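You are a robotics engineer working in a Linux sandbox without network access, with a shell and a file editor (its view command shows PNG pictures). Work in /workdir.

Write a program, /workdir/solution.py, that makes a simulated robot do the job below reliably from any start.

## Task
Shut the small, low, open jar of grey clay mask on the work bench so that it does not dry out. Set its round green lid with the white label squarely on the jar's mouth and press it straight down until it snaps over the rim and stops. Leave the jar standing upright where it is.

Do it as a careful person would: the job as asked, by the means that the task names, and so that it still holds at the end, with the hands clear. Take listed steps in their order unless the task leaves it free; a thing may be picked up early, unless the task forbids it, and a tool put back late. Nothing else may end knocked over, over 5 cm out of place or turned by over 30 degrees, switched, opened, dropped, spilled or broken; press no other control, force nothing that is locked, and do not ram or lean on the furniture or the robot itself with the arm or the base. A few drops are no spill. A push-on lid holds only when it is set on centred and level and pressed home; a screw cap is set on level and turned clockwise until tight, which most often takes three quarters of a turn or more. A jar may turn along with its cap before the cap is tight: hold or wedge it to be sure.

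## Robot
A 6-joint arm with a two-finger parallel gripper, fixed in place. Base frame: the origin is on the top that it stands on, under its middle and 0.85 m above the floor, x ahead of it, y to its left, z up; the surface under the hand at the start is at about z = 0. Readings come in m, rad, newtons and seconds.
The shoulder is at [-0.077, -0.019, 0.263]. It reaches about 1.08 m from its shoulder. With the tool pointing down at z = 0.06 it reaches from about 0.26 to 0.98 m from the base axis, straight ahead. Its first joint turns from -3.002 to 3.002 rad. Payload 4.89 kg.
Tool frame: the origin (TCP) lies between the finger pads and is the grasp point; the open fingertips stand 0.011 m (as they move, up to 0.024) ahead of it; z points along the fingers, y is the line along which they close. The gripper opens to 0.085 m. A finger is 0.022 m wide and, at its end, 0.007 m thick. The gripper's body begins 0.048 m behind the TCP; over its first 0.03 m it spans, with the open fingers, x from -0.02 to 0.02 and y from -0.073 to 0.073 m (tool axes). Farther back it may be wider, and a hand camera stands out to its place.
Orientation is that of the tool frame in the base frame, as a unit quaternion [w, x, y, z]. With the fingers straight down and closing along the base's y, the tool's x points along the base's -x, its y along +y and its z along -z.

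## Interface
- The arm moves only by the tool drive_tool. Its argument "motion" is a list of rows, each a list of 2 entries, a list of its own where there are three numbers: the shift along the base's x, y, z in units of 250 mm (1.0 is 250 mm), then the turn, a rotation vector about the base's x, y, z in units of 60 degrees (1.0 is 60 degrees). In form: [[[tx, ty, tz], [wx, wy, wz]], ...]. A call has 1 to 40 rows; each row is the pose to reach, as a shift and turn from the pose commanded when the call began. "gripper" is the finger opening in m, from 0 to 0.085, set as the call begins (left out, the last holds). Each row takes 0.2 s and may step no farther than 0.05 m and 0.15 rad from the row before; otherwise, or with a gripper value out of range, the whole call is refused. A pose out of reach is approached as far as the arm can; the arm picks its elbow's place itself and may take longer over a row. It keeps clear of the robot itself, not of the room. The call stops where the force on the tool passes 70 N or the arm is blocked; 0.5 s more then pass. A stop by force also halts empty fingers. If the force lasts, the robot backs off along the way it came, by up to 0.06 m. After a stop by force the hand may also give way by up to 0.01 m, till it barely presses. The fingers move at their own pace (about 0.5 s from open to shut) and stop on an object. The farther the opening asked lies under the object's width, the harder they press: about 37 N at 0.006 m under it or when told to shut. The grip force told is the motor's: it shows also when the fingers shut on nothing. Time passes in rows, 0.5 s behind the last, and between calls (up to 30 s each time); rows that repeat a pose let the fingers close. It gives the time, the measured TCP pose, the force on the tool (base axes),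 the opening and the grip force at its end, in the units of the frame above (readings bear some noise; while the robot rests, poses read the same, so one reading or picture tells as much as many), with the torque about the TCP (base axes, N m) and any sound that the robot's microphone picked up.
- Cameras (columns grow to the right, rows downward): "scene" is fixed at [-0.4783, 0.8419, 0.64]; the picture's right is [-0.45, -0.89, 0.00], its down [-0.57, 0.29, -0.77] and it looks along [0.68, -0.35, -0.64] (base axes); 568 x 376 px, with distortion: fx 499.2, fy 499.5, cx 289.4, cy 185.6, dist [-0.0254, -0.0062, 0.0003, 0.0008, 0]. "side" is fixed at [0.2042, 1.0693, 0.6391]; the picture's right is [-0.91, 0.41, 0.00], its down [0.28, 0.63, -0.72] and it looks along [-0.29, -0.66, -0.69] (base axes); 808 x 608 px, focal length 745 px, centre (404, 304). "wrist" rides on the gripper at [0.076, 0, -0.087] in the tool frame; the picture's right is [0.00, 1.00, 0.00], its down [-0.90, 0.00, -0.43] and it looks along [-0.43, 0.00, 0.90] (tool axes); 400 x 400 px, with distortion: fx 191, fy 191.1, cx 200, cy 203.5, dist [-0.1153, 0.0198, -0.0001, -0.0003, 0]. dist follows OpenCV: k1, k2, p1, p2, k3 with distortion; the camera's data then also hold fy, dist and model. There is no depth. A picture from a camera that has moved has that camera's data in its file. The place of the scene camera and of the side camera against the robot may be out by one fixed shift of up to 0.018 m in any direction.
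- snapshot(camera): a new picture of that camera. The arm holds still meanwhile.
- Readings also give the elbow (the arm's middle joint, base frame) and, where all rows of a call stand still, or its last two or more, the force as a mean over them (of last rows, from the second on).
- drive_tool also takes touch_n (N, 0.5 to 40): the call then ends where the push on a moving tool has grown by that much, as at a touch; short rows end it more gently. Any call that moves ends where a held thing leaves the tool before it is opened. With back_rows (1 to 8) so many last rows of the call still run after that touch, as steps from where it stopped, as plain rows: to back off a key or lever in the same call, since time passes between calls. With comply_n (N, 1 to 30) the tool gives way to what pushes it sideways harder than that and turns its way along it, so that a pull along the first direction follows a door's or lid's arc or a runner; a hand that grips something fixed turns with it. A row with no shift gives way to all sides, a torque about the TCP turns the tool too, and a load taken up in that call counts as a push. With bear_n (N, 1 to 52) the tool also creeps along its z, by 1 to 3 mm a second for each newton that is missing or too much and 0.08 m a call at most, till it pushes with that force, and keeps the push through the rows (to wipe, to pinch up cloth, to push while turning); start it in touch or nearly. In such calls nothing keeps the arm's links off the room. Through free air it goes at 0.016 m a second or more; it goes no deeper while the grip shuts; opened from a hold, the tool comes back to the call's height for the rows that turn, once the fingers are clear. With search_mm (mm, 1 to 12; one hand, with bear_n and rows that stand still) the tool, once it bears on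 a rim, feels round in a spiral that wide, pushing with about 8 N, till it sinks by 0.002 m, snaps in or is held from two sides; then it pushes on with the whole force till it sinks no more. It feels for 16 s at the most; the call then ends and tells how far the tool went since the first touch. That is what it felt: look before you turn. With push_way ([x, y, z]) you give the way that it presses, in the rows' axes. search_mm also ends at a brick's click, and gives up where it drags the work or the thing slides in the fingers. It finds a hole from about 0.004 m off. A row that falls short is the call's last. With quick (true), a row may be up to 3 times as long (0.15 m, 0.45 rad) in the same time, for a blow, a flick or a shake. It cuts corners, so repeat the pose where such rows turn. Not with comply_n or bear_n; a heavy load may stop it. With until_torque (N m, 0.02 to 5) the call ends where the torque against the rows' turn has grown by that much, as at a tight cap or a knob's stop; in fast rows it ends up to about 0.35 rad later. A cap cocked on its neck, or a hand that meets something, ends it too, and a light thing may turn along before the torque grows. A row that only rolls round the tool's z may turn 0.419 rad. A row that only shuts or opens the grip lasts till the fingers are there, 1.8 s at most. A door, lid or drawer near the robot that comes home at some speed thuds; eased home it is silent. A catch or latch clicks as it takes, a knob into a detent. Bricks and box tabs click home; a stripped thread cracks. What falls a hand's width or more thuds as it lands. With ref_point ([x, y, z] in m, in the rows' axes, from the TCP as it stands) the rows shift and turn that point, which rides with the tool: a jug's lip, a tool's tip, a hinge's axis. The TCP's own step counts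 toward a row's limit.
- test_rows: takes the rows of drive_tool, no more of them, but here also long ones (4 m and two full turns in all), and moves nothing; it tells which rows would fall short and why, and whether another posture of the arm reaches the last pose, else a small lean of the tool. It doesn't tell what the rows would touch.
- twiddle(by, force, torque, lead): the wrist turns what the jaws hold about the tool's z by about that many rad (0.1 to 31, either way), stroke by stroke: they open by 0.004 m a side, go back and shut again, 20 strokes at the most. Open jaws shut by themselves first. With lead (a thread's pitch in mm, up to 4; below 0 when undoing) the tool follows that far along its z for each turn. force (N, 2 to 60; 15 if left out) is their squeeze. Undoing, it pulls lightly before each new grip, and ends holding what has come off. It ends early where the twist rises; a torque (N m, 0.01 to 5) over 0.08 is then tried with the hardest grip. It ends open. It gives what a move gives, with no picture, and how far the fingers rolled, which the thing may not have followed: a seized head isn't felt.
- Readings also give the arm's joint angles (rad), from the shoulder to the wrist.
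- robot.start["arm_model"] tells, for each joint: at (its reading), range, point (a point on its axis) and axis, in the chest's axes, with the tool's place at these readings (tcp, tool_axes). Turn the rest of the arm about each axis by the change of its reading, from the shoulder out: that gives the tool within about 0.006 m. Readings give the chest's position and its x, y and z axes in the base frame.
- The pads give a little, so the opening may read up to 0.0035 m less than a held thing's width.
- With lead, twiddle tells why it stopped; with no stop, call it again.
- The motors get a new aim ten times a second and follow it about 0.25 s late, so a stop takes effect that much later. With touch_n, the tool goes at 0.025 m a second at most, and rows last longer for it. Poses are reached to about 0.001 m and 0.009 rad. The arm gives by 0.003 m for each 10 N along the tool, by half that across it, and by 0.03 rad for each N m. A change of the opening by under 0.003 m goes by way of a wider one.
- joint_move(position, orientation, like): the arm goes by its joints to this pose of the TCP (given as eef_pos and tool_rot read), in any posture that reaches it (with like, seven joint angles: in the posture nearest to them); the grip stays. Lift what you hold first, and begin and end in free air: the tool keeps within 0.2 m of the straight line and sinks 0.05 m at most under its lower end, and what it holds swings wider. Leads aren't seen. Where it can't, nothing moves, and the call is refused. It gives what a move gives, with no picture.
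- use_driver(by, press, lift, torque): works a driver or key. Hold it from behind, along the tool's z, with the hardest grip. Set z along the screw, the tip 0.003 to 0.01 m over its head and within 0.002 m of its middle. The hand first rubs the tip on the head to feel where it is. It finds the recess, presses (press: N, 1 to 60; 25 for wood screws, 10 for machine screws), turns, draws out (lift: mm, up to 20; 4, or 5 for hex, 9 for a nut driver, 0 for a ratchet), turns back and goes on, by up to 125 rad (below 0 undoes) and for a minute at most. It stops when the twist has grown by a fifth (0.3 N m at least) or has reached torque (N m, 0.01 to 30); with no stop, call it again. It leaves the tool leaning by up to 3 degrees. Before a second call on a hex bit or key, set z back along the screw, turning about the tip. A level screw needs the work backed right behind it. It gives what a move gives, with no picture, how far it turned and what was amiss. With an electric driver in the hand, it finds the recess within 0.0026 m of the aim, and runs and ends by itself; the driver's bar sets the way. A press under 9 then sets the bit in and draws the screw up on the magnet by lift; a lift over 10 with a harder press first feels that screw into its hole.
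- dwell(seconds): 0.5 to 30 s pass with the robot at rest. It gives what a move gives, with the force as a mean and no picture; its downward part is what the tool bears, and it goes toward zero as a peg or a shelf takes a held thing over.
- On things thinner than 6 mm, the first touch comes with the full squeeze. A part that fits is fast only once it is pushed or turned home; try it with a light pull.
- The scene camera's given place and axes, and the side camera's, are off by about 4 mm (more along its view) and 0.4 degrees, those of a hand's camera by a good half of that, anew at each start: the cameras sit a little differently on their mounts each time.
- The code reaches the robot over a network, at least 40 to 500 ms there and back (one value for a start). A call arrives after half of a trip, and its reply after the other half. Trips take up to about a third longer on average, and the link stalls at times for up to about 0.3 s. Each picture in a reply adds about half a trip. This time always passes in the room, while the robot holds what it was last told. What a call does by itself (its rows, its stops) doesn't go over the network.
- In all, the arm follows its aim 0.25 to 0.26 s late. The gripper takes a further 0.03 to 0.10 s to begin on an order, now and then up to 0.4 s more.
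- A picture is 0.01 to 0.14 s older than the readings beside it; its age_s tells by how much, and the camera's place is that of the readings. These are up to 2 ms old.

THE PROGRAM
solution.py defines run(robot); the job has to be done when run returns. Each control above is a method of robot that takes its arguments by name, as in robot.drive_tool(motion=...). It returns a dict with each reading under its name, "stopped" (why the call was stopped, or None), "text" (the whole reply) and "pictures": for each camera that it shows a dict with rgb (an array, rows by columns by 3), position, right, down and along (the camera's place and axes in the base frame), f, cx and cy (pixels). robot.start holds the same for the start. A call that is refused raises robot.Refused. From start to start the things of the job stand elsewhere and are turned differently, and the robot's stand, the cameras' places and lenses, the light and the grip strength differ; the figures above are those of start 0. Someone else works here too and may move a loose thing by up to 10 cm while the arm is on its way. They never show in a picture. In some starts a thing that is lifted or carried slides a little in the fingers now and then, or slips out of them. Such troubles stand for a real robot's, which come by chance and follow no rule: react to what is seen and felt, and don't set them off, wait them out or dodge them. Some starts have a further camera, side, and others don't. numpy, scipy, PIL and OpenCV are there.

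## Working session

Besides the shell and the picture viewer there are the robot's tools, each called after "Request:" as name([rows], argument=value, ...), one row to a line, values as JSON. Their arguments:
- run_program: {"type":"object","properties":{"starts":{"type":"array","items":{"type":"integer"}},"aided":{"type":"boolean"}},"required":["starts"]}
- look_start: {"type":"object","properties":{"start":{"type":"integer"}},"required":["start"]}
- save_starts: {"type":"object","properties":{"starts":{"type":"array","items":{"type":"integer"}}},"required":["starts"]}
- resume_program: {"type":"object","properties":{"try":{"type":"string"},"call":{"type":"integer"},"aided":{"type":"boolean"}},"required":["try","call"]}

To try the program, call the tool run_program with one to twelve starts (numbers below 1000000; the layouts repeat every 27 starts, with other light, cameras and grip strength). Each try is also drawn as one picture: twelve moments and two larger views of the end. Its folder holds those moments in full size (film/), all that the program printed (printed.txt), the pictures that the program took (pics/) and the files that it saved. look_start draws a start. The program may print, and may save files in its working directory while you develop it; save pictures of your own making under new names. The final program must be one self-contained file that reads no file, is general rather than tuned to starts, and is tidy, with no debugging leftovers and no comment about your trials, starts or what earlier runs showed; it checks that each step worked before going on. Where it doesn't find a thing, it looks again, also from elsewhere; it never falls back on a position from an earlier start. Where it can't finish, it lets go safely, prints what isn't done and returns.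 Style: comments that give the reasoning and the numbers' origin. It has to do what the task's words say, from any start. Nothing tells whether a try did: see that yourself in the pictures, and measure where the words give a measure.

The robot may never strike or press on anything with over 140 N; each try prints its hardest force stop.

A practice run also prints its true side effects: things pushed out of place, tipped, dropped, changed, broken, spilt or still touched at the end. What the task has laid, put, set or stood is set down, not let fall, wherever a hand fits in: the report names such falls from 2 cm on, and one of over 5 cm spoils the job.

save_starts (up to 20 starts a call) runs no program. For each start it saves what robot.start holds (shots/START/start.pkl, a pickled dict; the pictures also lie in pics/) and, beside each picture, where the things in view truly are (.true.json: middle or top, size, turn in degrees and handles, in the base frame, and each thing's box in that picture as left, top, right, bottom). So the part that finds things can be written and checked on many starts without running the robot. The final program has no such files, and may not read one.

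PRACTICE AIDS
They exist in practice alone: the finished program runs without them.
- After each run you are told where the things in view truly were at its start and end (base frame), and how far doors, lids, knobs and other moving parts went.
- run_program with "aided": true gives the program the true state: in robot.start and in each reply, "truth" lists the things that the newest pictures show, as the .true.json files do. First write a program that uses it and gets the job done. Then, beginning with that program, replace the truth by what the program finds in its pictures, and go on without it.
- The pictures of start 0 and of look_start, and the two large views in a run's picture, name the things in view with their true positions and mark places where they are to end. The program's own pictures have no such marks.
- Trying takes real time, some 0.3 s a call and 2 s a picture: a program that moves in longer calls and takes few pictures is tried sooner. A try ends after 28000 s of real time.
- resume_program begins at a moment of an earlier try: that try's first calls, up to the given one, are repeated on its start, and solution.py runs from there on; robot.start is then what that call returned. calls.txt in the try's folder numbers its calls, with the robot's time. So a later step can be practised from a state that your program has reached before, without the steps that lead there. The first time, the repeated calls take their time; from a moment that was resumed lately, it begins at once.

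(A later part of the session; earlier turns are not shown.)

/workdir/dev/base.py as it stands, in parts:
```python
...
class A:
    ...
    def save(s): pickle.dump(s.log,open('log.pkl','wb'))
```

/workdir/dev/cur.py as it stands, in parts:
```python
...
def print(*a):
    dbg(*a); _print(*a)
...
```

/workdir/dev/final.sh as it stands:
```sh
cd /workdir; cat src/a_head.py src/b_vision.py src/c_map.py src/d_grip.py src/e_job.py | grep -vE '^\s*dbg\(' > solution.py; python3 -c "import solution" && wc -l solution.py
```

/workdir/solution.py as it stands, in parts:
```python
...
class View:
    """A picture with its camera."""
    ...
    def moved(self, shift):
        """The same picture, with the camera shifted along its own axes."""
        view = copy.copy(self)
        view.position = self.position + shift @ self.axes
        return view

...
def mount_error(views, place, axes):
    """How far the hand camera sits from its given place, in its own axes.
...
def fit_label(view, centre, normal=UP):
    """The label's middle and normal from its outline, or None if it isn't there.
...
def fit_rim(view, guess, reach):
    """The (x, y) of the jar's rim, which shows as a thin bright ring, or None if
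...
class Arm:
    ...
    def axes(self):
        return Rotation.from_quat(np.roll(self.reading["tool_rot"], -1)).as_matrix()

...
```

```bash
cd /workdir && cat dev/footer.py; cat dev/mk.sh; grep -n "dbg(" src/*.py | cut -c1-220; sh dev/mk.sh dev/footer.py
```

```text
# ---- development only
import pickle, traceback
class _Rec:
    def __init__(s, r):
        s._r = r; s.start = r.start; s.Refused = r.Refused; s.log = [dict(r.start)]
    def __getattr__(s, n):
        f = getattr(s._r, n)
        def g(**k):
            r = f(**k); e = dict(r); e['call'] = n; e['args'] = k
            e['stack'] = [x.name for x in traceback.extract_stack()[:-1]][-5:]
            if _JOB: e['state'] = (_JOB[0].arm.eye_error.copy(), _JOB[0].arm.bench, _JOB[0].jars[-1:], _JOB[0].lids[-1:], _JOB[0].held, _JOB[0].tilt)
            s.log.append(e)
            if r.get('heard') or (r.get('stopped') and 'changed by as much' not in r['stopped']): dbg('   #', len(s.log) - 1, r.get('heard'), r.get('stopped'))
            return r
        return g
_JOB = []
_DBG = []
def dbg(*a):
    _DBG.append('%3d ' % (len(REC.log) - 1) + ' '.join(map(str, a)))
_print = print
def print(*a):
    dbg(*a); _print(*a)
_init = Job.__init__
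def _init2(s, r):
    _init(s, r); _JOB[:] = [s]
Job.__init__ = _init2
_run = run
def run(robot):
    global REC
    REC = r = _Rec(robot)
    try:
        _run(r)
    except Exception:
        print(traceback.format_exc()[-500:])
    finally:
        open('dbg.txt', 'w').write('\n'.join(_DBG) + '\n')
        pickle.dump(r.log, open('log.pkl', 'wb'))
        if _JOB[0].points is not None: pickle.dump((_JOB[0].points.astype('f4'), _JOB[0].eye, _JOB[0].lids, _JOB[0].jars), open('cloud.pkl', 'wb'))
cd /workdir; cat src/a_head.py src/b_vision.py src/c_map.py src/d_grip.py src/e_job.py "$@" > solution.py; python3 -c "import solution" && wc -l solution.py
src/b_vision.py:256:    dbg("  disc", len(views), middle.round(4), normal.round(2), (np.percentile(abs(fit.fun), [50, 75, 90]) * 1000).round(2))
src/b_vision.py:293:    dbg("  rim r %.1f n %d" % (fit.x[2] * 1000, (abs(fit.fun) < 0.0004).sum()))
src/e_job.py:250:        dbg("  mount", (error * 1000).round(1))
src/e_job.py:283:        dbg("  overhead", np.round(place, 3), len(views), np.round(self.jars[-2:], 3).tolist())
src/e_job.py:293:            dbg("  leg", corner.round(2), gap.round(3))
src/e_job.py:303:        dbg("  see", (middle * 1000).round(1), np.degrees(normal[:2]).round(1))
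src/e_job.py:371:        dbg("  held", (self.held[0] * 1000).round(1), np.degrees(normal[:2]).round(1))
src/e_job.py:394:            dbg("  tilt", np.degrees(self.tilt).round(), low.round(3))
src/e_job.py:423:        dbg("  grip", arm.reading["opening"], arm.reading["finger_force"])
src/e_job.py:434:        dbg("  bench %.4f lid z %.4f" % (arm.bench, middle[2]), arm.reading["opening"])
src/e_job.py:451:        dbg("  odd", point.round(3), round(yaw, 2), np.degrees([self.tilt, lean]).round())
src/e_job.py:517:        dbg("  touch", touched, ((self.lid_in_hand - [*self.jars[-1], 0]) * 1000).round(1))
src/e_job.py:525:            dbg("  lever", (lever * 1000).round(1), ((self.lid_in_hand - [*self.jars[-1], 0]) * 1000).round(1), arm.reading["contact_force"])
src/e_job.py:531:        dbg("  push", ((self.lid_in_hand - [*self.jars[-1], 0]) * 1000).round(1), arm.snapped)
src/e_job.py:572:            dbg("  top", (arm.place[2] - depth).round(4), arm.reading["contact_force"], arm.snapped)
src/e_job.py:582:        dbg("  lid", ((middle - [*self.jars[-1], 0]) * 1000).round(1))
1517 solution.py
```

Request:
run_program(starts=[9025,9031,9032,9034], aided=true)

```text
start 9025: the program ran to its end; ended at 110 s after 68 calls; force stops 0; side effects: none; picture: runs/048_start9025/film.png
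truly, at the start (base frame, m): clay mask jar middle [0.752, 0.051, 0.025], turned -52.0 degrees; spray nozzle middle [0.552, -0.24, 0.27], turned to 90.0 degrees (shut 0.0, open 90.0); spray head middle [0.6, -0.24, 0.149], turned -180.0 degrees; trigger middle [0.567, -0.24, 0.238], turned to -0.0 degrees (shut 0.0, open 19.0); spray bottle middle [0.6, -0.24, 0.119], turned -180.0 degrees; open refill pouch middle [0.37, -0.25, 0.126], turned -8.0 degrees; vial cap middle [0.586, -0.42, 0.054], turned -180.0 degrees; oil vial middle [0.586, -0.42, 0.029], turned -180.0 degrees; funnel middle [0.72, -0.4, 0.063], turned -180.0 degrees; scouring sponge middle [0.8, -0.21, 0.015]; lid middle [0.62, -0.02, 0.005], turned -180.0 degrees; plastic tumbler middle [0.32, -0.47, 0.046], turned -180.0 degrees
truly, at the end (base frame, m): clay mask jar middle [0.754, 0.051, 0.025], turned -52.0 degrees; lid middle [0.754, 0.051, 0.048], turned 140.0 degrees; spray head middle [0.6, -0.24, 0.149], turned -180.0 degrees; scouring sponge middle [0.8, -0.21, 0.015]; trigger middle [0.567, -0.24, 0.238], turned to -0.0 degrees (shut 0.0, open 19.0); spray nozzle middle [0.552, -0.24, 0.27], turned to 90.0 degrees (shut 0.0, open 90.0); spray bottle middle [0.6, -0.24, 0.119], turned -180.0 degrees; left bench drawer middle [0.957, -0.071, -0.138], slid to 0.0 (shut 0.0, open 0.34)
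truly, parts that move: spray nozzle turns from 0 (shut) to 90 (open) degrees: 90 at the start, 90 to 90 on the way, 90 at the end; trigger turns from 0 (shut) to 19 (open) degrees: -0 at the start, -0 to -0 on the way, -0 at the end; middle bench drawer slides from 0 (shut) to 340 (open) mm: 0 at the start, 0 to 0 on the way, 0 at the end; left bench drawer slides from 0 (shut) to 340 (open) mm: 0 at the start, 0 to 0 on the way, 0 at the end
The jar is shut.

start 9031: the program ran to its end; ended at 133 s after 82 calls; force stops 0; side effects: none; picture: runs/048_start9031/film.png
truly, at the start (base frame, m): clay mask jar middle [0.115, 0.48, 0.025], turned 160.0 degrees
truly, at the end (base frame, m): clay mask jar middle [0.116, 0.481, 0.025], turned 160.0 degrees; lid middle [0.116, 0.481, 0.048], turned -100.0 degrees; open refill pouch middle [0.25, 0.57, 0.126], turned 82.0 degrees; measuring jug middle [0.29, 0.38, 0.073], turned -120.0 degrees; spray nozzle middle [0.24, 0.752, 0.27], turned to 90.0 degrees (shut 0.0, open 90.0); trigger middle [0.24, 0.767, 0.238], turned to -0.0 degrees (shut 0.0, open 19.0); spray head middle [0.24, 0.8, 0.149], turned -90.0 degrees; spray bottle middle [0.24, 0.8, 0.119], turned -90.0 degrees; middle bench drawer middle [0.071, 0.63, -0.138], slid to 0.0 (shut 0.0, open 0.34); plastic tumbler middle [0.47, 0.52, 0.046], turned -90.0 degrees
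truly, parts that move: spray nozzle turns from 0 (shut) to 90 (open) degrees: 90 at the start, 90 to 90 on the way, 90 at the end; trigger turns from 0 (shut) to 19 (open) degrees: -0 at the start, -0 to -0 on the way, -0 at the end; shower gel bottle flip lid turns from 0 (shut) to 150 (open) degrees: -0 at the start, -0 to -0 on the way, -0 at the end; junior shampoo bottle flip lid turns from 0 (shut) to 150 (open) degrees: -0 at the start, -0 to -0 on the way, -0 at the end; middle bench drawer slides from 0 (shut) to 340 (open) mm: 0 at the start, 0 to 0 on the way, 0 at the end; left bench drawer slides from 0 (shut) to 340 (open) mm: 0 at the start, 0 to 0 on the way, 0 at the end; right bench drawer slides from 0 (shut) to 340 (open) mm: 0 at the start, 0 to 0 on the way, 0 at the end
The jar is shut.

start 9032: the program ran to its end; ended at 105 s after 71 calls; force stops 0; side effects: none; picture: runs/048_start9032/film.png
truly, at the start (base frame, m): clay mask jar middle [0.103, 0.564, 0.025], turned 25.0 degrees; measuring jug middle [0.29, 0.43, 0.073], turned -120.0 degrees; washing up bowl middle [0.4, 0.1, 0.075], turned -90.0 degrees; open refill pouch middle [0.25, 0.62, 0.126], turned 82.0 degrees; plastic tumbler middle [0.47, 0.57, 0.046], turned -90.0 degrees; bottle brush middle [0.175, 0.1, 0.032], turned -88.0 degrees
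truly, at the end (base frame, m): clay mask jar middle [0.105, 0.565, 0.025], turned 25.0 degrees; lid middle [0.105, 0.565, 0.048], turned -88.0 degrees; open refill pouch middle [0.25, 0.62, 0.126], turned 82.0 degrees; spray nozzle middle [0.24, 0.802, 0.27], turned to 90.0 degrees (shut 0.0, open 90.0); measuring jug middle [0.29, 0.43, 0.073], turned -120.0 degrees; trigger middle [0.24, 0.817, 0.238], turned to -0.0 degrees (shut 0.0, open 19.0); spray head middle [0.24, 0.85, 0.149], turned -90.0 degrees; vial cap middle [0.314, 0.75, 0.054], turned -90.0 degrees; spray bottle middle [0.24, 0.85, 0.119], turned -90.0 degrees; oil vial middle [0.314, 0.75, 0.029], turned -90.0 degrees; middle bench drawer middle [0.071, 0.68, -0.138], slid to 0.0 (shut 0.0, open 0.34); plastic tumbler middle [0.47, 0.57, 0.046], turned -90.0 degrees
truly, parts that move: spray nozzle turns from 0 (shut) to 90 (open) degrees: 90 at the start, 90 to 90 on the way, 90 at the end; trigger turns from 0 (shut) to 19 (open) degrees: -0 at the start, -0 to -0 on the way, -0 at the end; shower gel bottle flip lid turns from 0 (shut) to 150 (open) degrees: -0 at the start, -0 to -0 on the way, -0 at the end; junior shampoo bottle flip lid turns from 0 (shut) to 150 (open) degrees: -0 at the start, -0 to -0 on the way, -0 at the end; middle bench drawer slides from 0 (shut) to 340 (open) mm: 0 at the start, 0 to 0 on the way, 0 at the end; left bench drawer slides from 0 (shut) to 340 (open) mm: 0 at the start, 0 to 0 on the way, 0 at the end
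The jar is shut.

start 9034: the program ran to its end; ended at 134 s after 74 calls; force stops 0; side effects: none; picture: runs/048_start9034/film.png
truly, at the start (base frame, m): clay mask jar middle [0.039, 0.467, 0.025], turned 24.0 degrees; measuring jug middle [0.29, 0.33, 0.073], turned -120.0 degrees; open refill pouch middle [0.25, 0.52, 0.126], turned 82.0 degrees; plastic tumbler middle [0.47, 0.47, 0.046], turned -90.0 degrees; vial cap middle [0.361, 0.65, 0.054], turned -90.0 degrees; spray nozzle middle [0.24, 0.702, 0.27], turned to 90.0 degrees (shut 0.0, open 90.0); oil vial middle [0.361, 0.65, 0.029], turned -90.0 degrees; trigger middle [0.24, 0.716, 0.238], turned to -0.0 degrees (shut 0.0, open 19.0); bottle brush middle [0.175, 0.0, 0.032], turned -88.0 degrees; washing up bowl middle [0.4, 0.0, 0.075], turned -90.0 degrees; spray head middle [0.24, 0.749, 0.149], turned -90.0 degrees; spray bottle middle [0.24, 0.75, 0.119], turned -90.0 degrees
truly, at the end (base frame, m): clay mask jar middle [0.039, 0.469, 0.025], turned 24.0 degrees; lid middle [0.039, 0.469, 0.048], turned -89.0 degrees; open refill pouch middle [0.25, 0.52, 0.126], turned 82.0 degrees; spray nozzle middle [0.24, 0.702, 0.27], turned to 90.0 degrees (shut 0.0, open 90.0); trigger middle [0.24, 0.716, 0.238], turned to -0.0 degrees (shut 0.0, open 19.0); measuring jug middle [0.29, 0.33, 0.073], turned -120.0 degrees; spray head middle [0.24, 0.749, 0.149], turned -90.0 degrees; spray bottle middle [0.24, 0.75, 0.119], turned -90.0 degrees; middle bench drawer middle [0.072, 0.58, -0.138], slid to 0.0 (shut 0.0, open 0.34); vial cap middle [0.361, 0.65, 0.054], turned -90.0 degrees; oil vial middle [0.361, 0.65, 0.029], turned -90.0 degrees
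truly, parts that move: spray nozzle turns from 0 (shut) to 90 (open) degrees: 90 at the start, 90 to 90 on the way, 90 at the end; trigger turns from 0 (shut) to 19 (open) degrees: -0 at the start, -0 to -0 on the way, -0 at the end; shower gel bottle flip lid turns from 0 (shut) to 150 (open) degrees: -0 at the start, -0 to -0 on the way, -0 at the end; junior shampoo bottle flip lid turns from 0 (shut) to 150 (open) degrees: -0 at the start, -0 to -0 on the way, -0 at the end; middle bench drawer slides from 0 (shut) to 340 (open) mm: 0 at the start, 0 to 0 on the way, 0 at the end
The jar is shut.
```

```bash
cd /workdir && ls runs/046_start9025 runs/046_start9025/pics; cat runs/046_start9025/pics/048_wrist.json; for s in 9025 9031 9032 9034; do echo == $s; cat runs/048_start$s/dbg.txt | grep -v leg; done
```

```text
runs/046_start9025:
calls.txt
film
film.png
pics
printed.txt
solution.py

runs/046_start9025/pics:
000_scene.json
000_scene.png
000_side.json
000_side.png
000_wrist.json
000_wrist.png
005_wrist.json
005_wrist.png
007_wrist.json
007_wrist.png
009_wrist.json
009_wrist.png
012_wrist.json
012_wrist.png
014_wrist.json
014_wrist.png
016_wrist.json
016_wrist.png
019_wrist.json
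019_wrist.png
021_wrist.json
021_wrist.png
024_wrist.json
024_wrist.png
026_wrist.json
026_wrist.png
028_wrist.json
028_wrist.png
031_wrist.json
031_wrist.png
033_wrist.json
033_wrist.png
035_wrist.json
035_wrist.png
038_scene.json
038_scene.png
039_wrist.json
039_wrist.png
040_side.json
040_side.png
043_wrist.json
043_wrist.png
045_wrist.json
045_wrist.png
047_wrist.json
047_wrist.png
053_wrist.json
053_wrist.png
057_wrist.json
057_wrist.png
061_wrist.json
061_wrist.png
073_wrist.json
073_wrist.png
077_wrist.json
077_wrist.png
084_wrist.json
084_wrist.png
091_wrist.json
091_wrist.png
095_wrist.json
095_wrist.png
104_wrist.json
104_wrist.png
108_wrist.json
108_wrist.png
118_wrist.json
118_wrist.png
127_wrist.json
127_wrist.png
== 9025
 30   mount [-1.3  0.1 -1.8]
 34   tilt 0.0 [ 0.619 -0.016  0.016  0.     0.     1.313]
 36   see [620.3 -17.9   1.8] [-0.2 -1.8]
 38   see [620.3 -18.4   1.4] [-0.2 -1.5]
 40   see [620.1 -19.5   0.8] [ 0.2 -0.1]
 44   grip 0.0713 21.3
 45   bench 0.0003 lid z 0.0006 0.0713
 45   held [-0.7  0.1 16.2] [0.1 0.2]
 48   held [-0.9  0.3 19.2] [ 0.2 -0. ]
 48   rim r 31.8 n 114
 51   held [-1.1  0.3 19.3] [0.5 0.3]
 53   touch True [-0.3 -0.3 48.4]
 54   lever [-20.5   5.2] [ 0.1 -0.  45.9] [-0.9, -2.0, 9.0]
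 55    # 55 snap None
 55   push [ 0.6  0.1 42.2] True
 59   see [754.1  52.2  43.8] [ 0.  -0.2]
 63   top 0.052 [-5.1, 1.4, 28.4] True
 67   see [754.6  51.9  43.9] [ 0.1 -0.1]
 67   lid [ 1.6  0.5 43.9]
 68 The jar is shut.
== 9031
 30   mount [ 1.8  1.1 -4.2]
 34   tilt 0.0 [0.019 0.817 0.016 0.    0.    1.762]
 36   see [1.950e+01 8.205e+02 6.000e-01] [-0.2 -0.6]
 38   see [1.970e+01 8.204e+02 7.000e-01] [ 0.3 -1.3]
 40   see [ 20.1 819.7  -0. ] [0.3 0.2]
 44   grip 0.0705 30.8
 45   bench 0.0003 lid z 0.0004 0.0705
 45   held [-0.3  0.3 15.9] [0.6 0.5]
 49   held [-0.1  0.1 16.3] [0.5 0.2]
 49   rim r 31.8 n 120
 52   held [-0.4  0.3 16.9] [0.5 0.3]
 57   touch True [-0.2  0.1 47.7]
 58   lever [ 12.1 -14. ] [-0.4 -0.2 47.5] [0.1, -0.8, 10.2]
 62   held [-0.1  0.1 16.2] [0.4 0.9]
 62   rim r 31.8 n 116
 65   held [-0.1 -0.1 16.2] [0.8 1.2]
 67   touch True [ 0.7 -0.5 47.6]
 68    # 68 snap None
 68   lever [11.5 18.2] [ 1.   0.5 43. ] [-0.1, -1.4, 10.6]
 69   push [ 1.2  0.9 42.9] True
 73   see [115.9 481.2  43.3] [0.3 0. ]
 77   top 0.0519 [-1.3, -3.5, 27.6] True
 81   see [116.1 481.2  43.3] [ 0.3 -0.1]
 81   lid [ 1.4  1.  43.3]
 82 The jar is shut.
== 9032
 31   mount [ 2.4 -1.3 -2.1]
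 35   tilt 0.0 [0.018 0.869 0.016 0.    0.    5.511]
 37   see [2.100e+01 8.686e+02 7.000e-01] [0.3 0.7]
 39   see [ 20.9 869.    0. ] [-0.4  0.4]
 41   see [ 2.040e+01  8.695e+02 -8.000e-01] [0.2 0. ]
 45   grip 0.0722 36.5
 46   bench 0.0001 lid z -0.0007 0.0722
 46   held [-1.3  0.2 15.8] [ 0.3 -0.4]
 49   held [-1.1  0.1 15.9] [ 0.4 -0.5]
 49   rim r 31.7 n 100
 52   held [-1.2 -0.  15.6] [-0.1 -0.2]
 57    # 57 snap stopped in row 3: the force on the tool changed by as much as was asked; the commanded pose now lies on the row's line, as far along as the tool got
 57   touch True [ 0.8 -0.3 43.6]
 58   push [ 1.1  0.2 43.4] True
 62   see [104.9 563.2  44. ] [ 0.4 -0.2]
 66   top 0.0521 [-2.2, -5.6, 26.3] True
 70   see [105.2 564.3  44. ] [ 0.1 -0.3]
 70   lid [ 1.8  0.8 44. ]
 71 The jar is shut.
== 9034
 31   mount [ 0.  -1.3  0.6]
 35   tilt 0.0 [0.018 0.77  0.016 0.    0.    2.967]
 37   see [ 18.9 770.1   1.1] [1.4 0.4]
 39   see [ 19.3 770.3   0.8] [ 0.7 -0.1]
 41   see [1.960e+01 7.703e+02 1.000e-01] [-0.1 -0.1]
 45   grip 0.0709 40.5
 46   bench 0.0003 lid z 0.0002 0.0709
 46   held [-0.7  0.1 16.2] [-0.3  0.4]
 51   held [-0.8  0.2 15.7] [-0.1  0.5]
 51   rim r 31.7 n 119
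 54   held [-0.4 -0.1 16.1] [-0.4  0.7]
 59   touch True [-0.9  0.2 48.4]
 60   lever [-8.4 17.1] [-0.8  0.7 44.1] [-1.3, 0.9, 7.4]
 61    # 61 snap None
 61   push [-0.9  1.3 43. ] True
 65   see [ 37.8 468.7  43.6] [-0.2 -0.1]
 69   top 0.0517 [-1.1, -5.3, 28.1] True
 73   see [ 38.  469.2  43.7] [-0.3 -0.2]
 73   lid [-0.6  2.1 43.7]
 74 The jar is shut.cat: runs/046_start9025/pics/048_wrist.json: No such file or directory
```

```bash
cd /workdir && cat runs/046_start9025/pics/057_wrist.json; cat > dev/t_9025.py <<'E'
import sys, json, glob, numpy as np, cv2
sys.path.insert(0,'/workdir')
import solution as S
from PIL import Image
S.dbg=lambda *a: None
d=sys.argv[1]
def load(f):
    j=json.load(open(f.replace('.png','.json'))); j=j.get('camera',j) if 'position' not in j else j
    j['rgb']=np.array(Image.open(f).convert('RGB')); return S.View(j,True)
fs=sorted(glob.glob(d+'/pics/*_wrist.png'))
sv=[load(f) for f in fs[1:15]]
# tool frame from the camera
Rc=np.array([[0,1,0],[-0.9,0,-0.43],[-0.43,0,0.9]]); u,_,vt=np.linalg.svd(Rc); Rc=u@vt
def tool(v):
    A=v.axes.T@Rc; return v.position-A@S.CAMERA, A
e=S.mount_error(sv,*tool(sv[-1])); print('mount',e*1000)
ims=[]
for f in fs[16:]:
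    v=load(f); p,A=tool(v); v=v.moved(e)
    out=[f[-13:-10], (p*1000).round(1)]
    lab=S.fit_label(v,p+A@[0,0,0.007])
    if lab: out+=['held',((A.T@(lab[0]-0.009*lab[1]-p))*1000).round(1),np.degrees(lab[1][:2]).round(1), 'abs',((lab[0]-0.009*lab[1])*1000).round(1)]
    r=S.fit_rim(v,np.array(eval(sys.argv[2])),0.008)
    if r is not None: out+=['rim',(r*1000).round(1)]
    print(*out)
    ims.append(v.rgb.astype('u1'))
ims=ims[3:15]
while len(ims)%4: ims.append(0*ims[0])
Image.fromarray(np.vstack([np.hstack(ims[i:i+4]) for i in range(0,len(ims),4)])).save('/tmp/m.png')
E
python dev/t_9025.py runs/046_start9025 "[0.752,0.051]"
```

```text
{"position": [0.759, 0.0606, 0.1839], "right": [0.6257, -0.7801, -0.003], "down": [-0.7051, -0.5671, 0.4257], "along": [-0.3337, -0.2643, -0.9049], "f": 191.0, "cx": 200.0, "cy": 203.5, "fy": 191.1, "dist": [-0.1153, 0.0198, -0.0001, -0.0003, 0], "model": "radial", "age_s": 0.038}mount [-1.61  1.61 -1.05]
043 [619.3 -16.5 117. ] rim [754.   50.4]
045 [620.3 -18.8  82.8]
047 [619.8 -19.4  36.9] held [-1.9  0.  36.1] [ 0.1 -0.2] abs [619.4 -21.4   0.8]
053 [619.6 -20.   18.3] held [-1.4 -0.1 17.5] [0.2 0.2] abs [619.2 -21.4   0.8]
057 [700.   13.6  96.4] held [-1.5 -0.1 17.5] [ 0.2 -0.6] abs [698.8  12.9  78.9] rim [751.1  50.5]
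061 [752.8  50.5  77.7] held [-1.5 -0.1 17.5] [ 0.6 -0.1] abs [751.5  49.6  60.2]
073 [701.5  11.3  96.3] held [-1.9 -0.2 17.4] [4.8 2.4] abs [699.9  10.3  78.9] rim [750.9  50.7]
077 [751.5  50.7  76.6] held [-1.9 -0.2 17.4] [ 0.9 -0.8] abs [751.   50.6  59.1]
084 [753.3  49.1  60.9] held [-1.7 -0.4 12.9] [ 3.9 -1.1] abs [752.7  49.2  47.8]
091 [687.7  25.9  97.1] held [-1.6 -0.3 12.9] [ 3.1 -1.6] abs [687.2  26.1  84. ] rim [750.5  50.2]
095 [751.5  50.4  72.8] held [-1.6 -0.3 13. ] [ 3. -2.] abs [751.   50.6  59.8]
104 [686.8  24.8  97.1] held [-1.7 -0.3 12.9] [ 3.6 -1.7] abs [686.2  24.9  84.1] rim [750.9  50.2]
108 [751.4  49.9  72.1] held [-2.7 -0.2 10.4] [ 2.6 -0.7] abs [749.7  49.5  61.5]
118 [752.9  51.2  89.4] held [-6.  -0.  44.7] [ 0.  -0.1] abs [751.5  50.3  44.3] rim [749.1  49.6]
127 [763.1  54.2  98.5] held [-16.1  -0.9  53. ] [-0.  -0.3] abs [752.5  50.4  44.2]
```

```bash
cd /workdir && sh dev/final.sh && cmp solution.py dev/final_v3.py && echo same
```

```text
1461 solution.py
same
```

Request:
run_program(starts=[9038,9039,9040,9041,9042,9043,9044,271001,540009,810010,135012,702019], aided=false)

```text
start 9038: the program ran to its end; ended at 174 s after 110 calls; force stops 0; side effects: none; picture: runs/049_start9038/film.png
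truly, at the start (base frame, m): clay mask jar middle [-0.008, 0.447, 0.025], turned 29.0 degrees; open refill pouch middle [0.25, 0.52, 0.126], turned 82.0 degrees; measuring jug middle [0.29, 0.33, 0.073], turned -120.0 degrees; spray nozzle middle [0.24, 0.702, 0.27], turned to 90.0 degrees (shut 0.0, open 90.0); trigger middle [0.24, 0.716, 0.238], turned to -0.0 degrees (shut 0.0, open 19.0); plastic tumbler middle [0.47, 0.47, 0.046], turned -90.0 degrees; spray head middle [0.24, 0.749, 0.149], turned -90.0 degrees; vial cap middle [0.387, 0.65, 0.054], turned -90.0 degrees; oil vial middle [0.387, 0.65, 0.029], turned -90.0 degrees; spray bottle middle [0.24, 0.75, 0.119], turned -90.0 degrees
truly, at the end (base frame, m): clay mask jar middle [-0.008, 0.448, 0.025], turned 29.0 degrees; lid middle [-0.008, 0.448, 0.048], turned -97.0 degrees; open refill pouch middle [0.25, 0.52, 0.126], turned 82.0 degrees; spray nozzle middle [0.24, 0.702, 0.27], turned to 90.0 degrees (shut 0.0, open 90.0); measuring jug middle [0.29, 0.33, 0.073], turned -120.0 degrees; trigger middle [0.24, 0.716, 0.238], turned to -0.0 degrees (shut 0.0, open 19.0); spray head middle [0.24, 0.749, 0.149], turned -90.0 degrees; middle bench drawer middle [0.072, 0.58, -0.138], slid to 0.0 (shut 0.0, open 0.34); spray bottle middle [0.24, 0.75, 0.119], turned -90.0 degrees
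truly, parts that move: spray nozzle turns from 0 (shut) to 90 (open) degrees: 90 at the start, 90 to 90 on the way, 90 at the end; trigger turns from 0 (shut) to 19 (open) degrees: -0 at the start, -0 to -0 on the way, -0 at the end; middle bench drawer slides from 0 (shut) to 340 (open) mm: 0 at the start, 0 to 0 on the way, 0 at the end; left bench drawer slides from 0 (shut) to 340 (open) mm: 0 at the start, 0 to 0 on the way, 0 at the end; right bench drawer slides from 0 (shut) to 340 (open) mm: 0 at the start, 0 to 0 on the way, 0 at the end
Trouble: the lid has slipped out of the fingers.
The jar is shut.

start 9039: the program ran to its end; ended at 104 s after 71 calls; force stops 0; side effects: none; picture: runs/049_start9039/film.png
truly, at the start (base frame, m): clay mask jar middle [0.07, 0.614, 0.025], turned 98.0 degrees
truly, at the end (base frame, m): clay mask jar middle [0.069, 0.615, 0.025], turned 97.0 degrees; lid middle [0.069, 0.615, 0.048], turned -94.0 degrees; spray nozzle middle [0.24, 0.702, 0.27], turned to 90.0 degrees (shut 0.0, open 90.0); trigger middle [0.24, 0.717, 0.238], turned to -0.0 degrees (shut 0.0, open 19.0); spray head middle [0.24, 0.75, 0.149], turned -90.0 degrees; open refill pouch middle [0.25, 0.52, 0.126], turned 82.0 degrees; spray bottle middle [0.24, 0.75, 0.119], turned -90.0 degrees; middle bench drawer middle [0.071, 0.58, -0.138], slid to 0.0 (shut 0.0, open 0.34); measuring jug middle [0.29, 0.33, 0.073], turned -120.0 degrees; scouring sponge middle [0.21, 0.95, 0.015]
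truly, parts that move: spray nozzle turns from 0 (shut) to 90 (open) degrees: 90 at the start, 90 to 90 on the way, 90 at the end; trigger turns from 0 (shut) to 19 (open) degrees: -0 at the start, -0 to -0 on the way, -0 at the end; shower gel bottle flip lid turns from 0 (shut) to 150 (open) degrees: -0 at the start, -0 to -0 on the way, -0 at the end; junior shampoo bottle flip lid turns from 0 (shut) to 150 (open) degrees: -0 at the start, -0 to -0 on the way, -0 at the end; middle bench drawer slides from 0 (shut) to 340 (open) mm: 0 at the start, 0 to 0 on the way, 0 at the end
The jar is shut.

start 9040: the program ran to its end; ended at 117 s after 71 calls; force stops 0; side effects: none; picture: runs/049_start9040/film.png
truly, at the start (base frame, m): clay mask jar middle [0.009, 0.608, 0.025], turned -30.0 degrees
truly, at the end (base frame, m): clay mask jar middle [0.009, 0.609, 0.025], turned -30.0 degrees; lid middle [0.009, 0.609, 0.048], turned -96.0 degrees; spray nozzle middle [0.24, 0.752, 0.27], turned to 90.0 degrees (shut 0.0, open 90.0); open refill pouch middle [0.25, 0.57, 0.126], turned 82.0 degrees; trigger middle [0.24, 0.767, 0.238], turned to -0.0 degrees (shut 0.0, open 19.0); spray head middle [0.24, 0.8, 0.149], turned -90.0 degrees; spray bottle middle [0.24, 0.8, 0.119], turned -90.0 degrees; middle bench drawer middle [0.071, 0.63, -0.138], slid to 0.0 (shut 0.0, open 0.34); measuring jug middle [0.29, 0.38, 0.073], turned -120.0 degrees
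truly, parts that move: spray nozzle turns from 0 (shut) to 90 (open) degrees: 90 at the start, 90 to 90 on the way, 90 at the end; trigger turns from 0 (shut) to 19 (open) degrees: -0 at the start, -0 to -0 on the way, -0 at the end; shower gel bottle flip lid turns from 0 (shut) to 150 (open) degrees: -0 at the start, -0 to -0 on the way, -0 at the end; middle bench drawer slides from 0 (shut) to 340 (open) mm: 0 at the start, 0 to 0 on the way, 0 at the end; left bench drawer slides from 0 (shut) to 340 (open) mm: 0 at the start, 0 to 0 on the way, 0 at the end
The jar is shut.

start 9041: the program ran to its end; ended at 115 s after 69 calls; force stops 0; side effects: none; picture: runs/049_start9041/film.png
truly, at the start (base frame, m): clay mask jar middle [0.144, 0.68, 0.025], turned 10.0 degrees
truly, at the end (base frame, m): clay mask jar middle [0.143, 0.682, 0.025], turned 10.0 degrees; trigger middle [0.24, 0.717, 0.238], turned to -0.0 degrees (shut 0.0, open 19.0); spray nozzle middle [0.24, 0.702, 0.27], turned to 90.0 degrees (shut 0.0, open 90.0); spray head middle [0.24, 0.75, 0.149], turned -90.0 degrees; lid middle [0.143, 0.682, 0.048], turned -91.0 degrees; spray bottle middle [0.24, 0.75, 0.119], turned -90.0 degrees; open refill pouch middle [0.25, 0.52, 0.126], turned 82.0 degrees; vial cap middle [0.332, 0.65, 0.054], turned -90.0 degrees; oil vial middle [0.332, 0.65, 0.029], turned -90.0 degrees; scouring sponge middle [0.21, 0.95, 0.015]; funnel middle [0.4, 0.87, 0.063], turned -90.0 degrees; measuring jug middle [0.29, 0.33, 0.073], turned -120.0 degrees
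truly, parts that move: spray nozzle turns from 0 (shut) to 90 (open) degrees: 90 at the start, 90 to 90 on the way, 90 at the end; trigger turns from 0 (shut) to 19 (open) degrees: -0 at the start, -0 to -0 on the way, -0 at the end; shower gel bottle flip lid turns from 0 (shut) to 150 (open) degrees: -0 at the start, -0 to -0 on the way, -0 at the end; junior shampoo bottle flip lid turns from 0 (shut) to 150 (open) degrees: -0 at the start, -0 to -0 on the way, -0 at the end; middle bench drawer slides from 0 (shut) to 340 (open) mm: 0 at the start, 0 to 0 on the way, 0 at the end
The jar is shut.

start 9042: the program ran to its end; ended at 162 s after 108 calls; force stops 0; side effects: none; picture: runs/049_start9042/film.png
truly, at the start (base frame, m): clay mask jar middle [0.099, 0.456, 0.025], turned 17.0 degrees; open refill pouch middle [0.25, 0.57, 0.126], turned 82.0 degrees; measuring jug middle [0.29, 0.38, 0.073], turned -120.0 degrees; spray nozzle middle [0.24, 0.752, 0.27], turned to 90.0 degrees (shut 0.0, open 90.0); trigger middle [0.24, 0.766, 0.238], turned to -0.0 degrees (shut 0.0, open 19.0); spray head middle [0.24, 0.799, 0.149], turned -90.0 degrees; plastic tumbler middle [0.47, 0.52, 0.046], turned -90.0 degrees; spray bottle middle [0.24, 0.8, 0.119], turned -90.0 degrees; vial cap middle [0.387, 0.7, 0.054], turned -90.0 degrees
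truly, at the end (base frame, m): clay mask jar middle [0.099, 0.456, 0.025], turned 17.0 degrees; lid middle [0.099, 0.456, 0.048], turned -80.0 degrees; open refill pouch middle [0.25, 0.57, 0.126], turned 82.0 degrees; measuring jug middle [0.29, 0.38, 0.073], turned -120.0 degrees; spray nozzle middle [0.24, 0.752, 0.27], turned to 90.0 degrees (shut 0.0, open 90.0); trigger middle [0.24, 0.766, 0.238], turned to -0.0 degrees (shut 0.0, open 19.0); spray head middle [0.24, 0.799, 0.149], turned -90.0 degrees; spray bottle middle [0.24, 0.8, 0.119], turned -90.0 degrees; middle bench drawer middle [0.072, 0.63, -0.138], slid to 0.0 (shut 0.0, open 0.34); vial cap middle [0.387, 0.7, 0.054], turned -90.0 degrees; plastic tumbler middle [0.47, 0.52, 0.046], turned -90.0 degrees; oil vial middle [0.387, 0.7, 0.029], turned -90.0 degrees; bottle brush middle [0.175, 0.05, 0.032], turned -88.0 degrees
truly, parts that move: spray nozzle turns from 0 (shut) to 90 (open) degrees: 90 at the start, 90 to 90 on the way, 90 at the end; trigger turns from 0 (shut) to 19 (open) degrees: -0 at the start, -0 to -0 on the way, -0 at the end; shower gel bottle flip lid turns from 0 (shut) to 150 (open) degrees: -0 at the start, -0 to -0 on the way, -0 at the end; junior shampoo bottle flip lid turns from 0 (shut) to 150 (open) degrees: -0 at the start, -0 to -0 on the way, -0 at the end; middle bench drawer slides from 0 (shut) to 340 (open) mm: 0 at the start, 0 to 0 on the way, 0 at the end; left bench drawer slides from 0 (shut) to 340 (open) mm: 0 at the start, 0 to 0 on the way, 0 at the end; right bench drawer slides from 0 (shut) to 340 (open) mm: 0 at the start, 0 to 0 on the way, 0 at the end
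Trouble: the lid has slipped out of the fingers.
The jar is shut.

start 9043: the program ran to its end; ended at 107 s after 70 calls; force stops 0; side effects: none; picture: runs/049_start9043/film.png
truly, at the start (base frame, m): clay mask jar middle [0.062, 0.594, 0.025], turned -98.0 degrees
truly, at the end (base frame, m): clay mask jar middle [0.063, 0.595, 0.025], turned -98.0 degrees; lid middle [0.063, 0.595, 0.048], turned -93.0 degrees; spray nozzle middle [0.24, 0.702, 0.27], turned to 90.0 degrees (shut 0.0, open 90.0); trigger middle [0.24, 0.716, 0.238], turned to -0.0 degrees (shut 0.0, open 19.0); spray head middle [0.24, 0.749, 0.149], turned -90.0 degrees; open refill pouch middle [0.25, 0.52, 0.126], turned 82.0 degrees; spray bottle middle [0.24, 0.75, 0.119], turned -90.0 degrees; measuring jug middle [0.29, 0.33, 0.073], turned -120.0 degrees; scouring sponge middle [0.21, 0.95, 0.015]
truly, parts that move: spray nozzle turns from 0 (shut) to 90 (open) degrees: 90 at the start, 90 to 90 on the way, 90 at the end; trigger turns from 0 (shut) to 19 (open) degrees: -0 at the start, -0 to -0 on the way, -0 at the end; shower gel bottle flip lid turns from 0 (shut) to 150 (open) degrees: -0 at the start, -0 to -0 on the way, -0 at the end; junior shampoo bottle flip lid turns from 0 (shut) to 150 (open) degrees: -0 at the start, -0 to -0 on the way, -0 at the end
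The jar is shut.

start 9044: the program ran to its end; ended at 106 s after 68 calls; force stops 0; side effects: none; picture: runs/049_start9044/film.png
truly, at the start (base frame, m): clay mask jar middle [0.158, 0.588, 0.025], turned -121.0 degrees; spray nozzle middle [0.24, 0.752, 0.27], turned to 90.0 degrees (shut 0.0, open 90.0); trigger middle [0.24, 0.766, 0.238], turned to -0.0 degrees (shut 0.0, open 19.0); spray head middle [0.24, 0.799, 0.149], turned -90.0 degrees; open refill pouch middle [0.25, 0.57, 0.126], turned 82.0 degrees; spray bottle middle [0.24, 0.8, 0.119], turned -90.0 degrees; measuring jug middle [0.29, 0.38, 0.073], turned -120.0 degrees; lid middle [0.02, 0.82, 0.005], turned -90.0 degrees; vial cap middle [0.363, 0.7, 0.054], turned -90.0 degrees; oil vial middle [0.363, 0.7, 0.029], turned -90.0 degrees
truly, at the end (base frame, m): clay mask jar middle [0.157, 0.59, 0.025], turned -122.0 degrees; open refill pouch middle [0.25, 0.57, 0.126], turned 82.0 degrees; lid middle [0.157, 0.59, 0.048], turned -104.0 degrees; spray nozzle middle [0.24, 0.752, 0.27], turned to 90.0 degrees (shut 0.0, open 90.0); trigger middle [0.24, 0.766, 0.238], turned to -0.0 degrees (shut 0.0, open 19.0); spray head middle [0.24, 0.799, 0.149], turned -90.0 degrees; spray bottle middle [0.24, 0.8, 0.119], turned -90.0 degrees; vial cap middle [0.363, 0.7, 0.054], turned -90.0 degrees; measuring jug middle [0.29, 0.38, 0.073], turned -120.0 degrees; oil vial middle [0.363, 0.7, 0.029], turned -90.0 degrees; middle bench drawer middle [0.072, 0.63, -0.138], slid to 0.0 (shut 0.0, open 0.34); plastic tumbler middle [0.47, 0.52, 0.046], turned -90.0 degrees
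truly, parts that move: spray nozzle turns from 0 (shut) to 90 (open) degrees: 90 at the start, 90 to 90 on the way, 90 at the end; trigger turns from 0 (shut) to 19 (open) degrees: -0 at the start, -0 to -0 on the way, -0 at the end; shower gel bottle flip lid turns from 0 (shut) to 150 (open) degrees: -0 at the start, -0 to -0 on the way, -0 at the end; junior shampoo bottle flip lid turns from 0 (shut) to 150 (open) degrees: -0 at the start, -0 to -0 on the way, -0 at the end; middle bench drawer slides from 0 (shut) to 340 (open) mm: 0 at the start, 0 to 0 on the way, 0 at the end
The jar is shut.

start 271001: the program ran to its end; ended at 118 s after 72 calls; force stops 0; side effects: none; picture: runs/049_start271001/film.png
truly, at the start (base frame, m): clay mask jar middle [0.142, 0.624, 0.025], turned 42.0 degrees; lid middle [0.02, 0.77, 0.005], turned -90.0 degrees; open refill pouch middle [0.25, 0.52, 0.126], turned 82.0 degrees
truly, at the end (base frame, m): clay mask jar middle [0.142, 0.627, 0.025], turned 43.0 degrees; lid middle [0.142, 0.627, 0.048], turned -108.0 degrees; open refill pouch middle [0.25, 0.52, 0.126], turned 82.0 degrees; spray bottle middle [0.24, 0.75, 0.119], turned -90.0 degrees; trigger middle [0.24, 0.717, 0.238], turned to -0.0 degrees (shut 0.0, open 19.0); vial cap middle [0.331, 0.65, 0.054], turned -90.0 degrees; spray nozzle middle [0.24, 0.702, 0.27], turned to 90.0 degrees (shut 0.0, open 90.0); oil vial middle [0.331, 0.65, 0.029], turned -90.0 degrees; spray head middle [0.24, 0.75, 0.149], turned -90.0 degrees; measuring jug middle [0.29, 0.33, 0.073], turned -120.0 degrees; scouring sponge middle [0.21, 0.95, 0.015]; plastic tumbler middle [0.47, 0.47, 0.046], turned -90.0 degrees
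truly, parts that move: spray nozzle turns from 0 (shut) to 90 (open) degrees: 90 at the start, 90 to 90 on the way, 90 at the end; trigger turns from 0 (shut) to 19 (open) degrees: -0 at the start, -0 to -0 on the way, -0 at the end; shower gel bottle flip lid turns from 0 (shut) to 150 (open) degrees: -0 at the start, -0 to -0 on the way, -0 at the end; junior shampoo bottle flip lid turns from 0 (shut) to 150 (open) degrees: -0 at the start, -0 to -0 on the way, -0 at the end
The jar is shut.

start 540009: the program ran to its end; ended at 123 s after 76 calls; force stops 0; side effects: none; picture: runs/049_start540009/film.png
truly, at the start (base frame, m): clay mask jar middle [0.371, 0.641, 0.025], turned -134.0 degrees; measuring jug middle [0.29, 0.33, 0.073], turned -120.0 degrees; washing up bowl middle [0.4, 0.0, 0.075], turned -90.0 degrees; bottle brush middle [0.175, 0.0, 0.032], turned -88.0 degrees; open refill pouch middle [0.25, 0.52, 0.126], turned 82.0 degrees; plastic tumbler middle [0.47, 0.47, 0.046], turned -90.0 degrees
truly, at the end (base frame, m): clay mask jar middle [0.371, 0.641, 0.025], turned -135.0 degrees; lid middle [0.371, 0.641, 0.048], turned -89.0 degrees; spray bottle middle [0.24, 0.75, 0.119], turned -90.0 degrees; open refill pouch middle [0.25, 0.52, 0.126], turned 82.0 degrees; vial cap middle [0.555, 0.65, 0.054], turned -90.0 degrees; oil vial middle [0.555, 0.65, 0.029], turned -90.0 degrees; plastic tumbler middle [0.47, 0.47, 0.046], turned -90.0 degrees; trigger middle [0.24, 0.716, 0.238], turned to -0.0 degrees (shut 0.0, open 19.0); spray nozzle middle [0.24, 0.702, 0.27], turned to 90.0 degrees (shut 0.0, open 90.0); spray head middle [0.24, 0.749, 0.149], turned -90.0 degrees; funnel middle [0.4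, 0.87, 0.063], turned -90.0 degrees; measuring jug middle [0.29, 0.33, 0.073], turned -120.0 degrees; scouring sponge middle [0.21, 0.95, 0.015]; soap dish middle [0.53, 0.97, 0.012], turned -90.0 degrees
truly, parts that move: spray nozzle turns from 0 (shut) to 90 (open) degrees: 90 at the start, 90 to 90 on the way, 90 at the end; trigger turns from 0 (shut) to 19 (open) degrees: -0 at the start, -0 to -0 on the way, -0 at the end; shower gel bottle flip lid turns from 0 (shut) to 150 (open) degrees: -0 at the start, -0 to -0 on the way, -0 at the end; junior shampoo bottle flip lid turns from 0 (shut) to 150 (open) degrees: -0 at the start, -0 to -0 on the way, -0 at the end; soap dispenser pump slides from 0 (shut) to 13 (open) mm: -0 at the start, -0 to -0 on the way, -0 at the end
The jar is shut.

start 810010: the program ran to its end; ended at 176 s after 107 calls; force stops 0; side effects: none; picture: runs/049_start810010/film.png
truly, at the start (base frame, m): clay mask jar middle [0.379, 0.522, 0.025], turned 78.0 degrees; spray nozzle middle [0.24, 0.702, 0.27], turned to 90.0 degrees (shut 0.0, open 90.0); open refill pouch middle [0.25, 0.52, 0.126], turned 82.0 degrees; trigger middle [0.24, 0.716, 0.238], turned to -0.0 degrees (shut 0.0, open 19.0); spray head middle [0.24, 0.749, 0.149], turned -90.0 degrees; measuring jug middle [0.29, 0.33, 0.073], turned -120.0 degrees; spray bottle middle [0.24, 0.75, 0.119], turned -90.0 degrees; plastic tumbler middle [0.47, 0.47, 0.046], turned -90.0 degrees; lid middle [0.02, 0.77, 0.005], turned -90.0 degrees
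truly, at the end (base frame, m): clay mask jar middle [0.381, 0.522, 0.025], turned 80.0 degrees; lid middle [0.381, 0.522, 0.048], turned -67.0 degrees; open refill pouch middle [0.25, 0.52, 0.126], turned 82.0 degrees; plastic tumbler middle [0.47, 0.47, 0.046], turned -90.0 degrees; measuring jug middle [0.29, 0.33, 0.073], turned -120.0 degrees; vial cap middle [0.557, 0.65, 0.054], turned -90.0 degrees; oil vial middle [0.557, 0.65, 0.029], turned -90.0 degrees; trigger middle [0.24, 0.716, 0.238], turned to -0.0 degrees (shut 0.0, open 19.0); spray nozzle middle [0.24, 0.702, 0.27], turned to 90.0 degrees (shut 0.0, open 90.0); spray bottle middle [0.24, 0.75, 0.119], turned -90.0 degrees; spray head middle [0.24, 0.749, 0.149], turned -90.0 degrees; funnel middle [0.4, 0.87, 0.063], turned -90.0 degrees
truly, parts that move: spray nozzle turns from 0 (shut) to 90 (open) degrees: 90 at the start, 90 to 90 on the way, 90 at the end; trigger turns from 0 (shut) to 19 (open) degrees: -0 at the start, -0 to -0 on the way, -0 at the end; shower gel bottle flip lid turns from 0 (shut) to 150 (open) degrees: -0 at the start, -0 to -0 on the way, -0 at the end; junior shampoo bottle flip lid turns from 0 (shut) to 150 (open) degrees: -0 at the start, -0 to -0 on the way, -0 at the end
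Trouble: the lid has slipped out of the fingers.
The jar is shut.

start 135012: the program ran to its end; ended at 111 s after 71 calls; force stops 0; side effects: none; picture: runs/049_start135012/film.png
truly, at the start (base frame, m): clay mask jar middle [0.159, 0.637, 0.025], turned -111.0 degrees; open refill pouch middle [0.25, 0.62, 0.126], turned 82.0 degrees; measuring jug middle [0.29, 0.43, 0.073], turned -120.0 degrees; spray nozzle middle [0.24, 0.802, 0.27], turned to 90.0 degrees (shut 0.0, open 90.0); trigger middle [0.24, 0.816, 0.238], turned to -0.0 degrees (shut 0.0, open 19.0); plastic tumbler middle [0.47, 0.57, 0.046], turned -90.0 degrees; vial cap middle [0.42, 0.689, 0.054], turned -90.0 degrees; spray head middle [0.24, 0.849, 0.149], turned -90.0 degrees; oil vial middle [0.42, 0.689, 0.029], turned -90.0 degrees; spray bottle middle [0.24, 0.85, 0.119], turned -90.0 degrees
truly, at the end (base frame, m): clay mask jar middle [0.158, 0.639, 0.025], turned -111.0 degrees; open refill pouch middle [0.25, 0.62, 0.126], turned 82.0 degrees; lid middle [0.158, 0.639, 0.048], turned -93.0 degrees; spray nozzle middle [0.24, 0.802, 0.27], turned to 90.0 degrees (shut 0.0, open 90.0); trigger middle [0.24, 0.816, 0.238], turned to -0.0 degrees (shut 0.0, open 19.0); spray head middle [0.24, 0.849, 0.149], turned -90.0 degrees; spray bottle middle [0.24, 0.85, 0.119], turned -90.0 degrees; measuring jug middle [0.29, 0.43, 0.073], turned -120.0 degrees; vial cap middle [0.42, 0.689, 0.054], turned -90.0 degrees; oil vial middle [0.42, 0.689, 0.029], turned -90.0 degrees; plastic tumbler middle [0.47, 0.57, 0.046], turned -90.0 degrees
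truly, parts that move: spray nozzle turns from 0 (shut) to 90 (open) degrees: 90 at the start, 90 to 90 on the way, 90 at the end; trigger turns from 0 (shut) to 19 (open) degrees: -0 at the start, -0 to -0 on the way, -0 at the end; shower gel bottle flip lid turns from 0 (shut) to 150 (open) degrees: -0 at the start, -0 to -0 on the way, -0 at the end
The jar is shut.

start 702019: the program ran to its end; ended at 109 s after 72 calls; force stops 0; side effects: none; picture: runs/049_start702019/film.png
truly, at the start (base frame, m): clay mask jar middle [0.064, 0.526, 0.025], turned -120.0 degrees; measuring jug middle [0.29, 0.38, 0.073], turned -120.0 degrees; open refill pouch middle [0.25, 0.57, 0.126], turned 82.0 degrees; plastic tumbler middle [0.47, 0.52, 0.046], turned -90.0 degrees; washing up bowl middle [0.4, 0.05, 0.075], turned -90.0 degrees; bottle brush middle [0.175, 0.05, 0.032], turned -88.0 degrees; spray nozzle middle [0.24, 0.752, 0.27], turned to 90.0 degrees (shut 0.0, open 90.0); trigger middle [0.24, 0.767, 0.238], turned to -0.0 degrees (shut 0.0, open 19.0)
truly, at the end (base frame, m): clay mask jar middle [0.064, 0.528, 0.025], turned -120.0 degrees; lid middle [0.064, 0.528, 0.048], turned -96.0 degrees; open refill pouch middle [0.25, 0.57, 0.126], turned 82.0 degrees; spray nozzle middle [0.24, 0.752, 0.27], turned to 90.0 degrees (shut 0.0, open 90.0); trigger middle [0.24, 0.767, 0.238], turned to -0.0 degrees (shut 0.0, open 19.0); measuring jug middle [0.29, 0.38, 0.073], turned -120.0 degrees; spray head middle [0.24, 0.8, 0.149], turned -90.0 degrees; spray bottle middle [0.24, 0.8, 0.119], turned -90.0 degrees
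truly, parts that move: spray nozzle turns from 0 (shut) to 90 (open) degrees: 90 at the start, 90 to 90 on the way, 90 at the end; trigger turns from 0 (shut) to 19 (open) degrees: -0 at the start, -0 to -0 on the way, -0 at the end; shower gel bottle flip lid turns from 0 (shut) to 150 (open) degrees: -0 at the start, -0 to -0 on the way, -0 at the end; junior shampoo bottle flip lid turns from 0 (shut) to 150 (open) degrees: -0 at the start, -0 to -0 on the way, -0 at the end; left bench drawer slides from 0 (shut) to 340 (open) mm: 0 at the start, 0 to 0 on the way, 0 at the end
The jar is shut.
```

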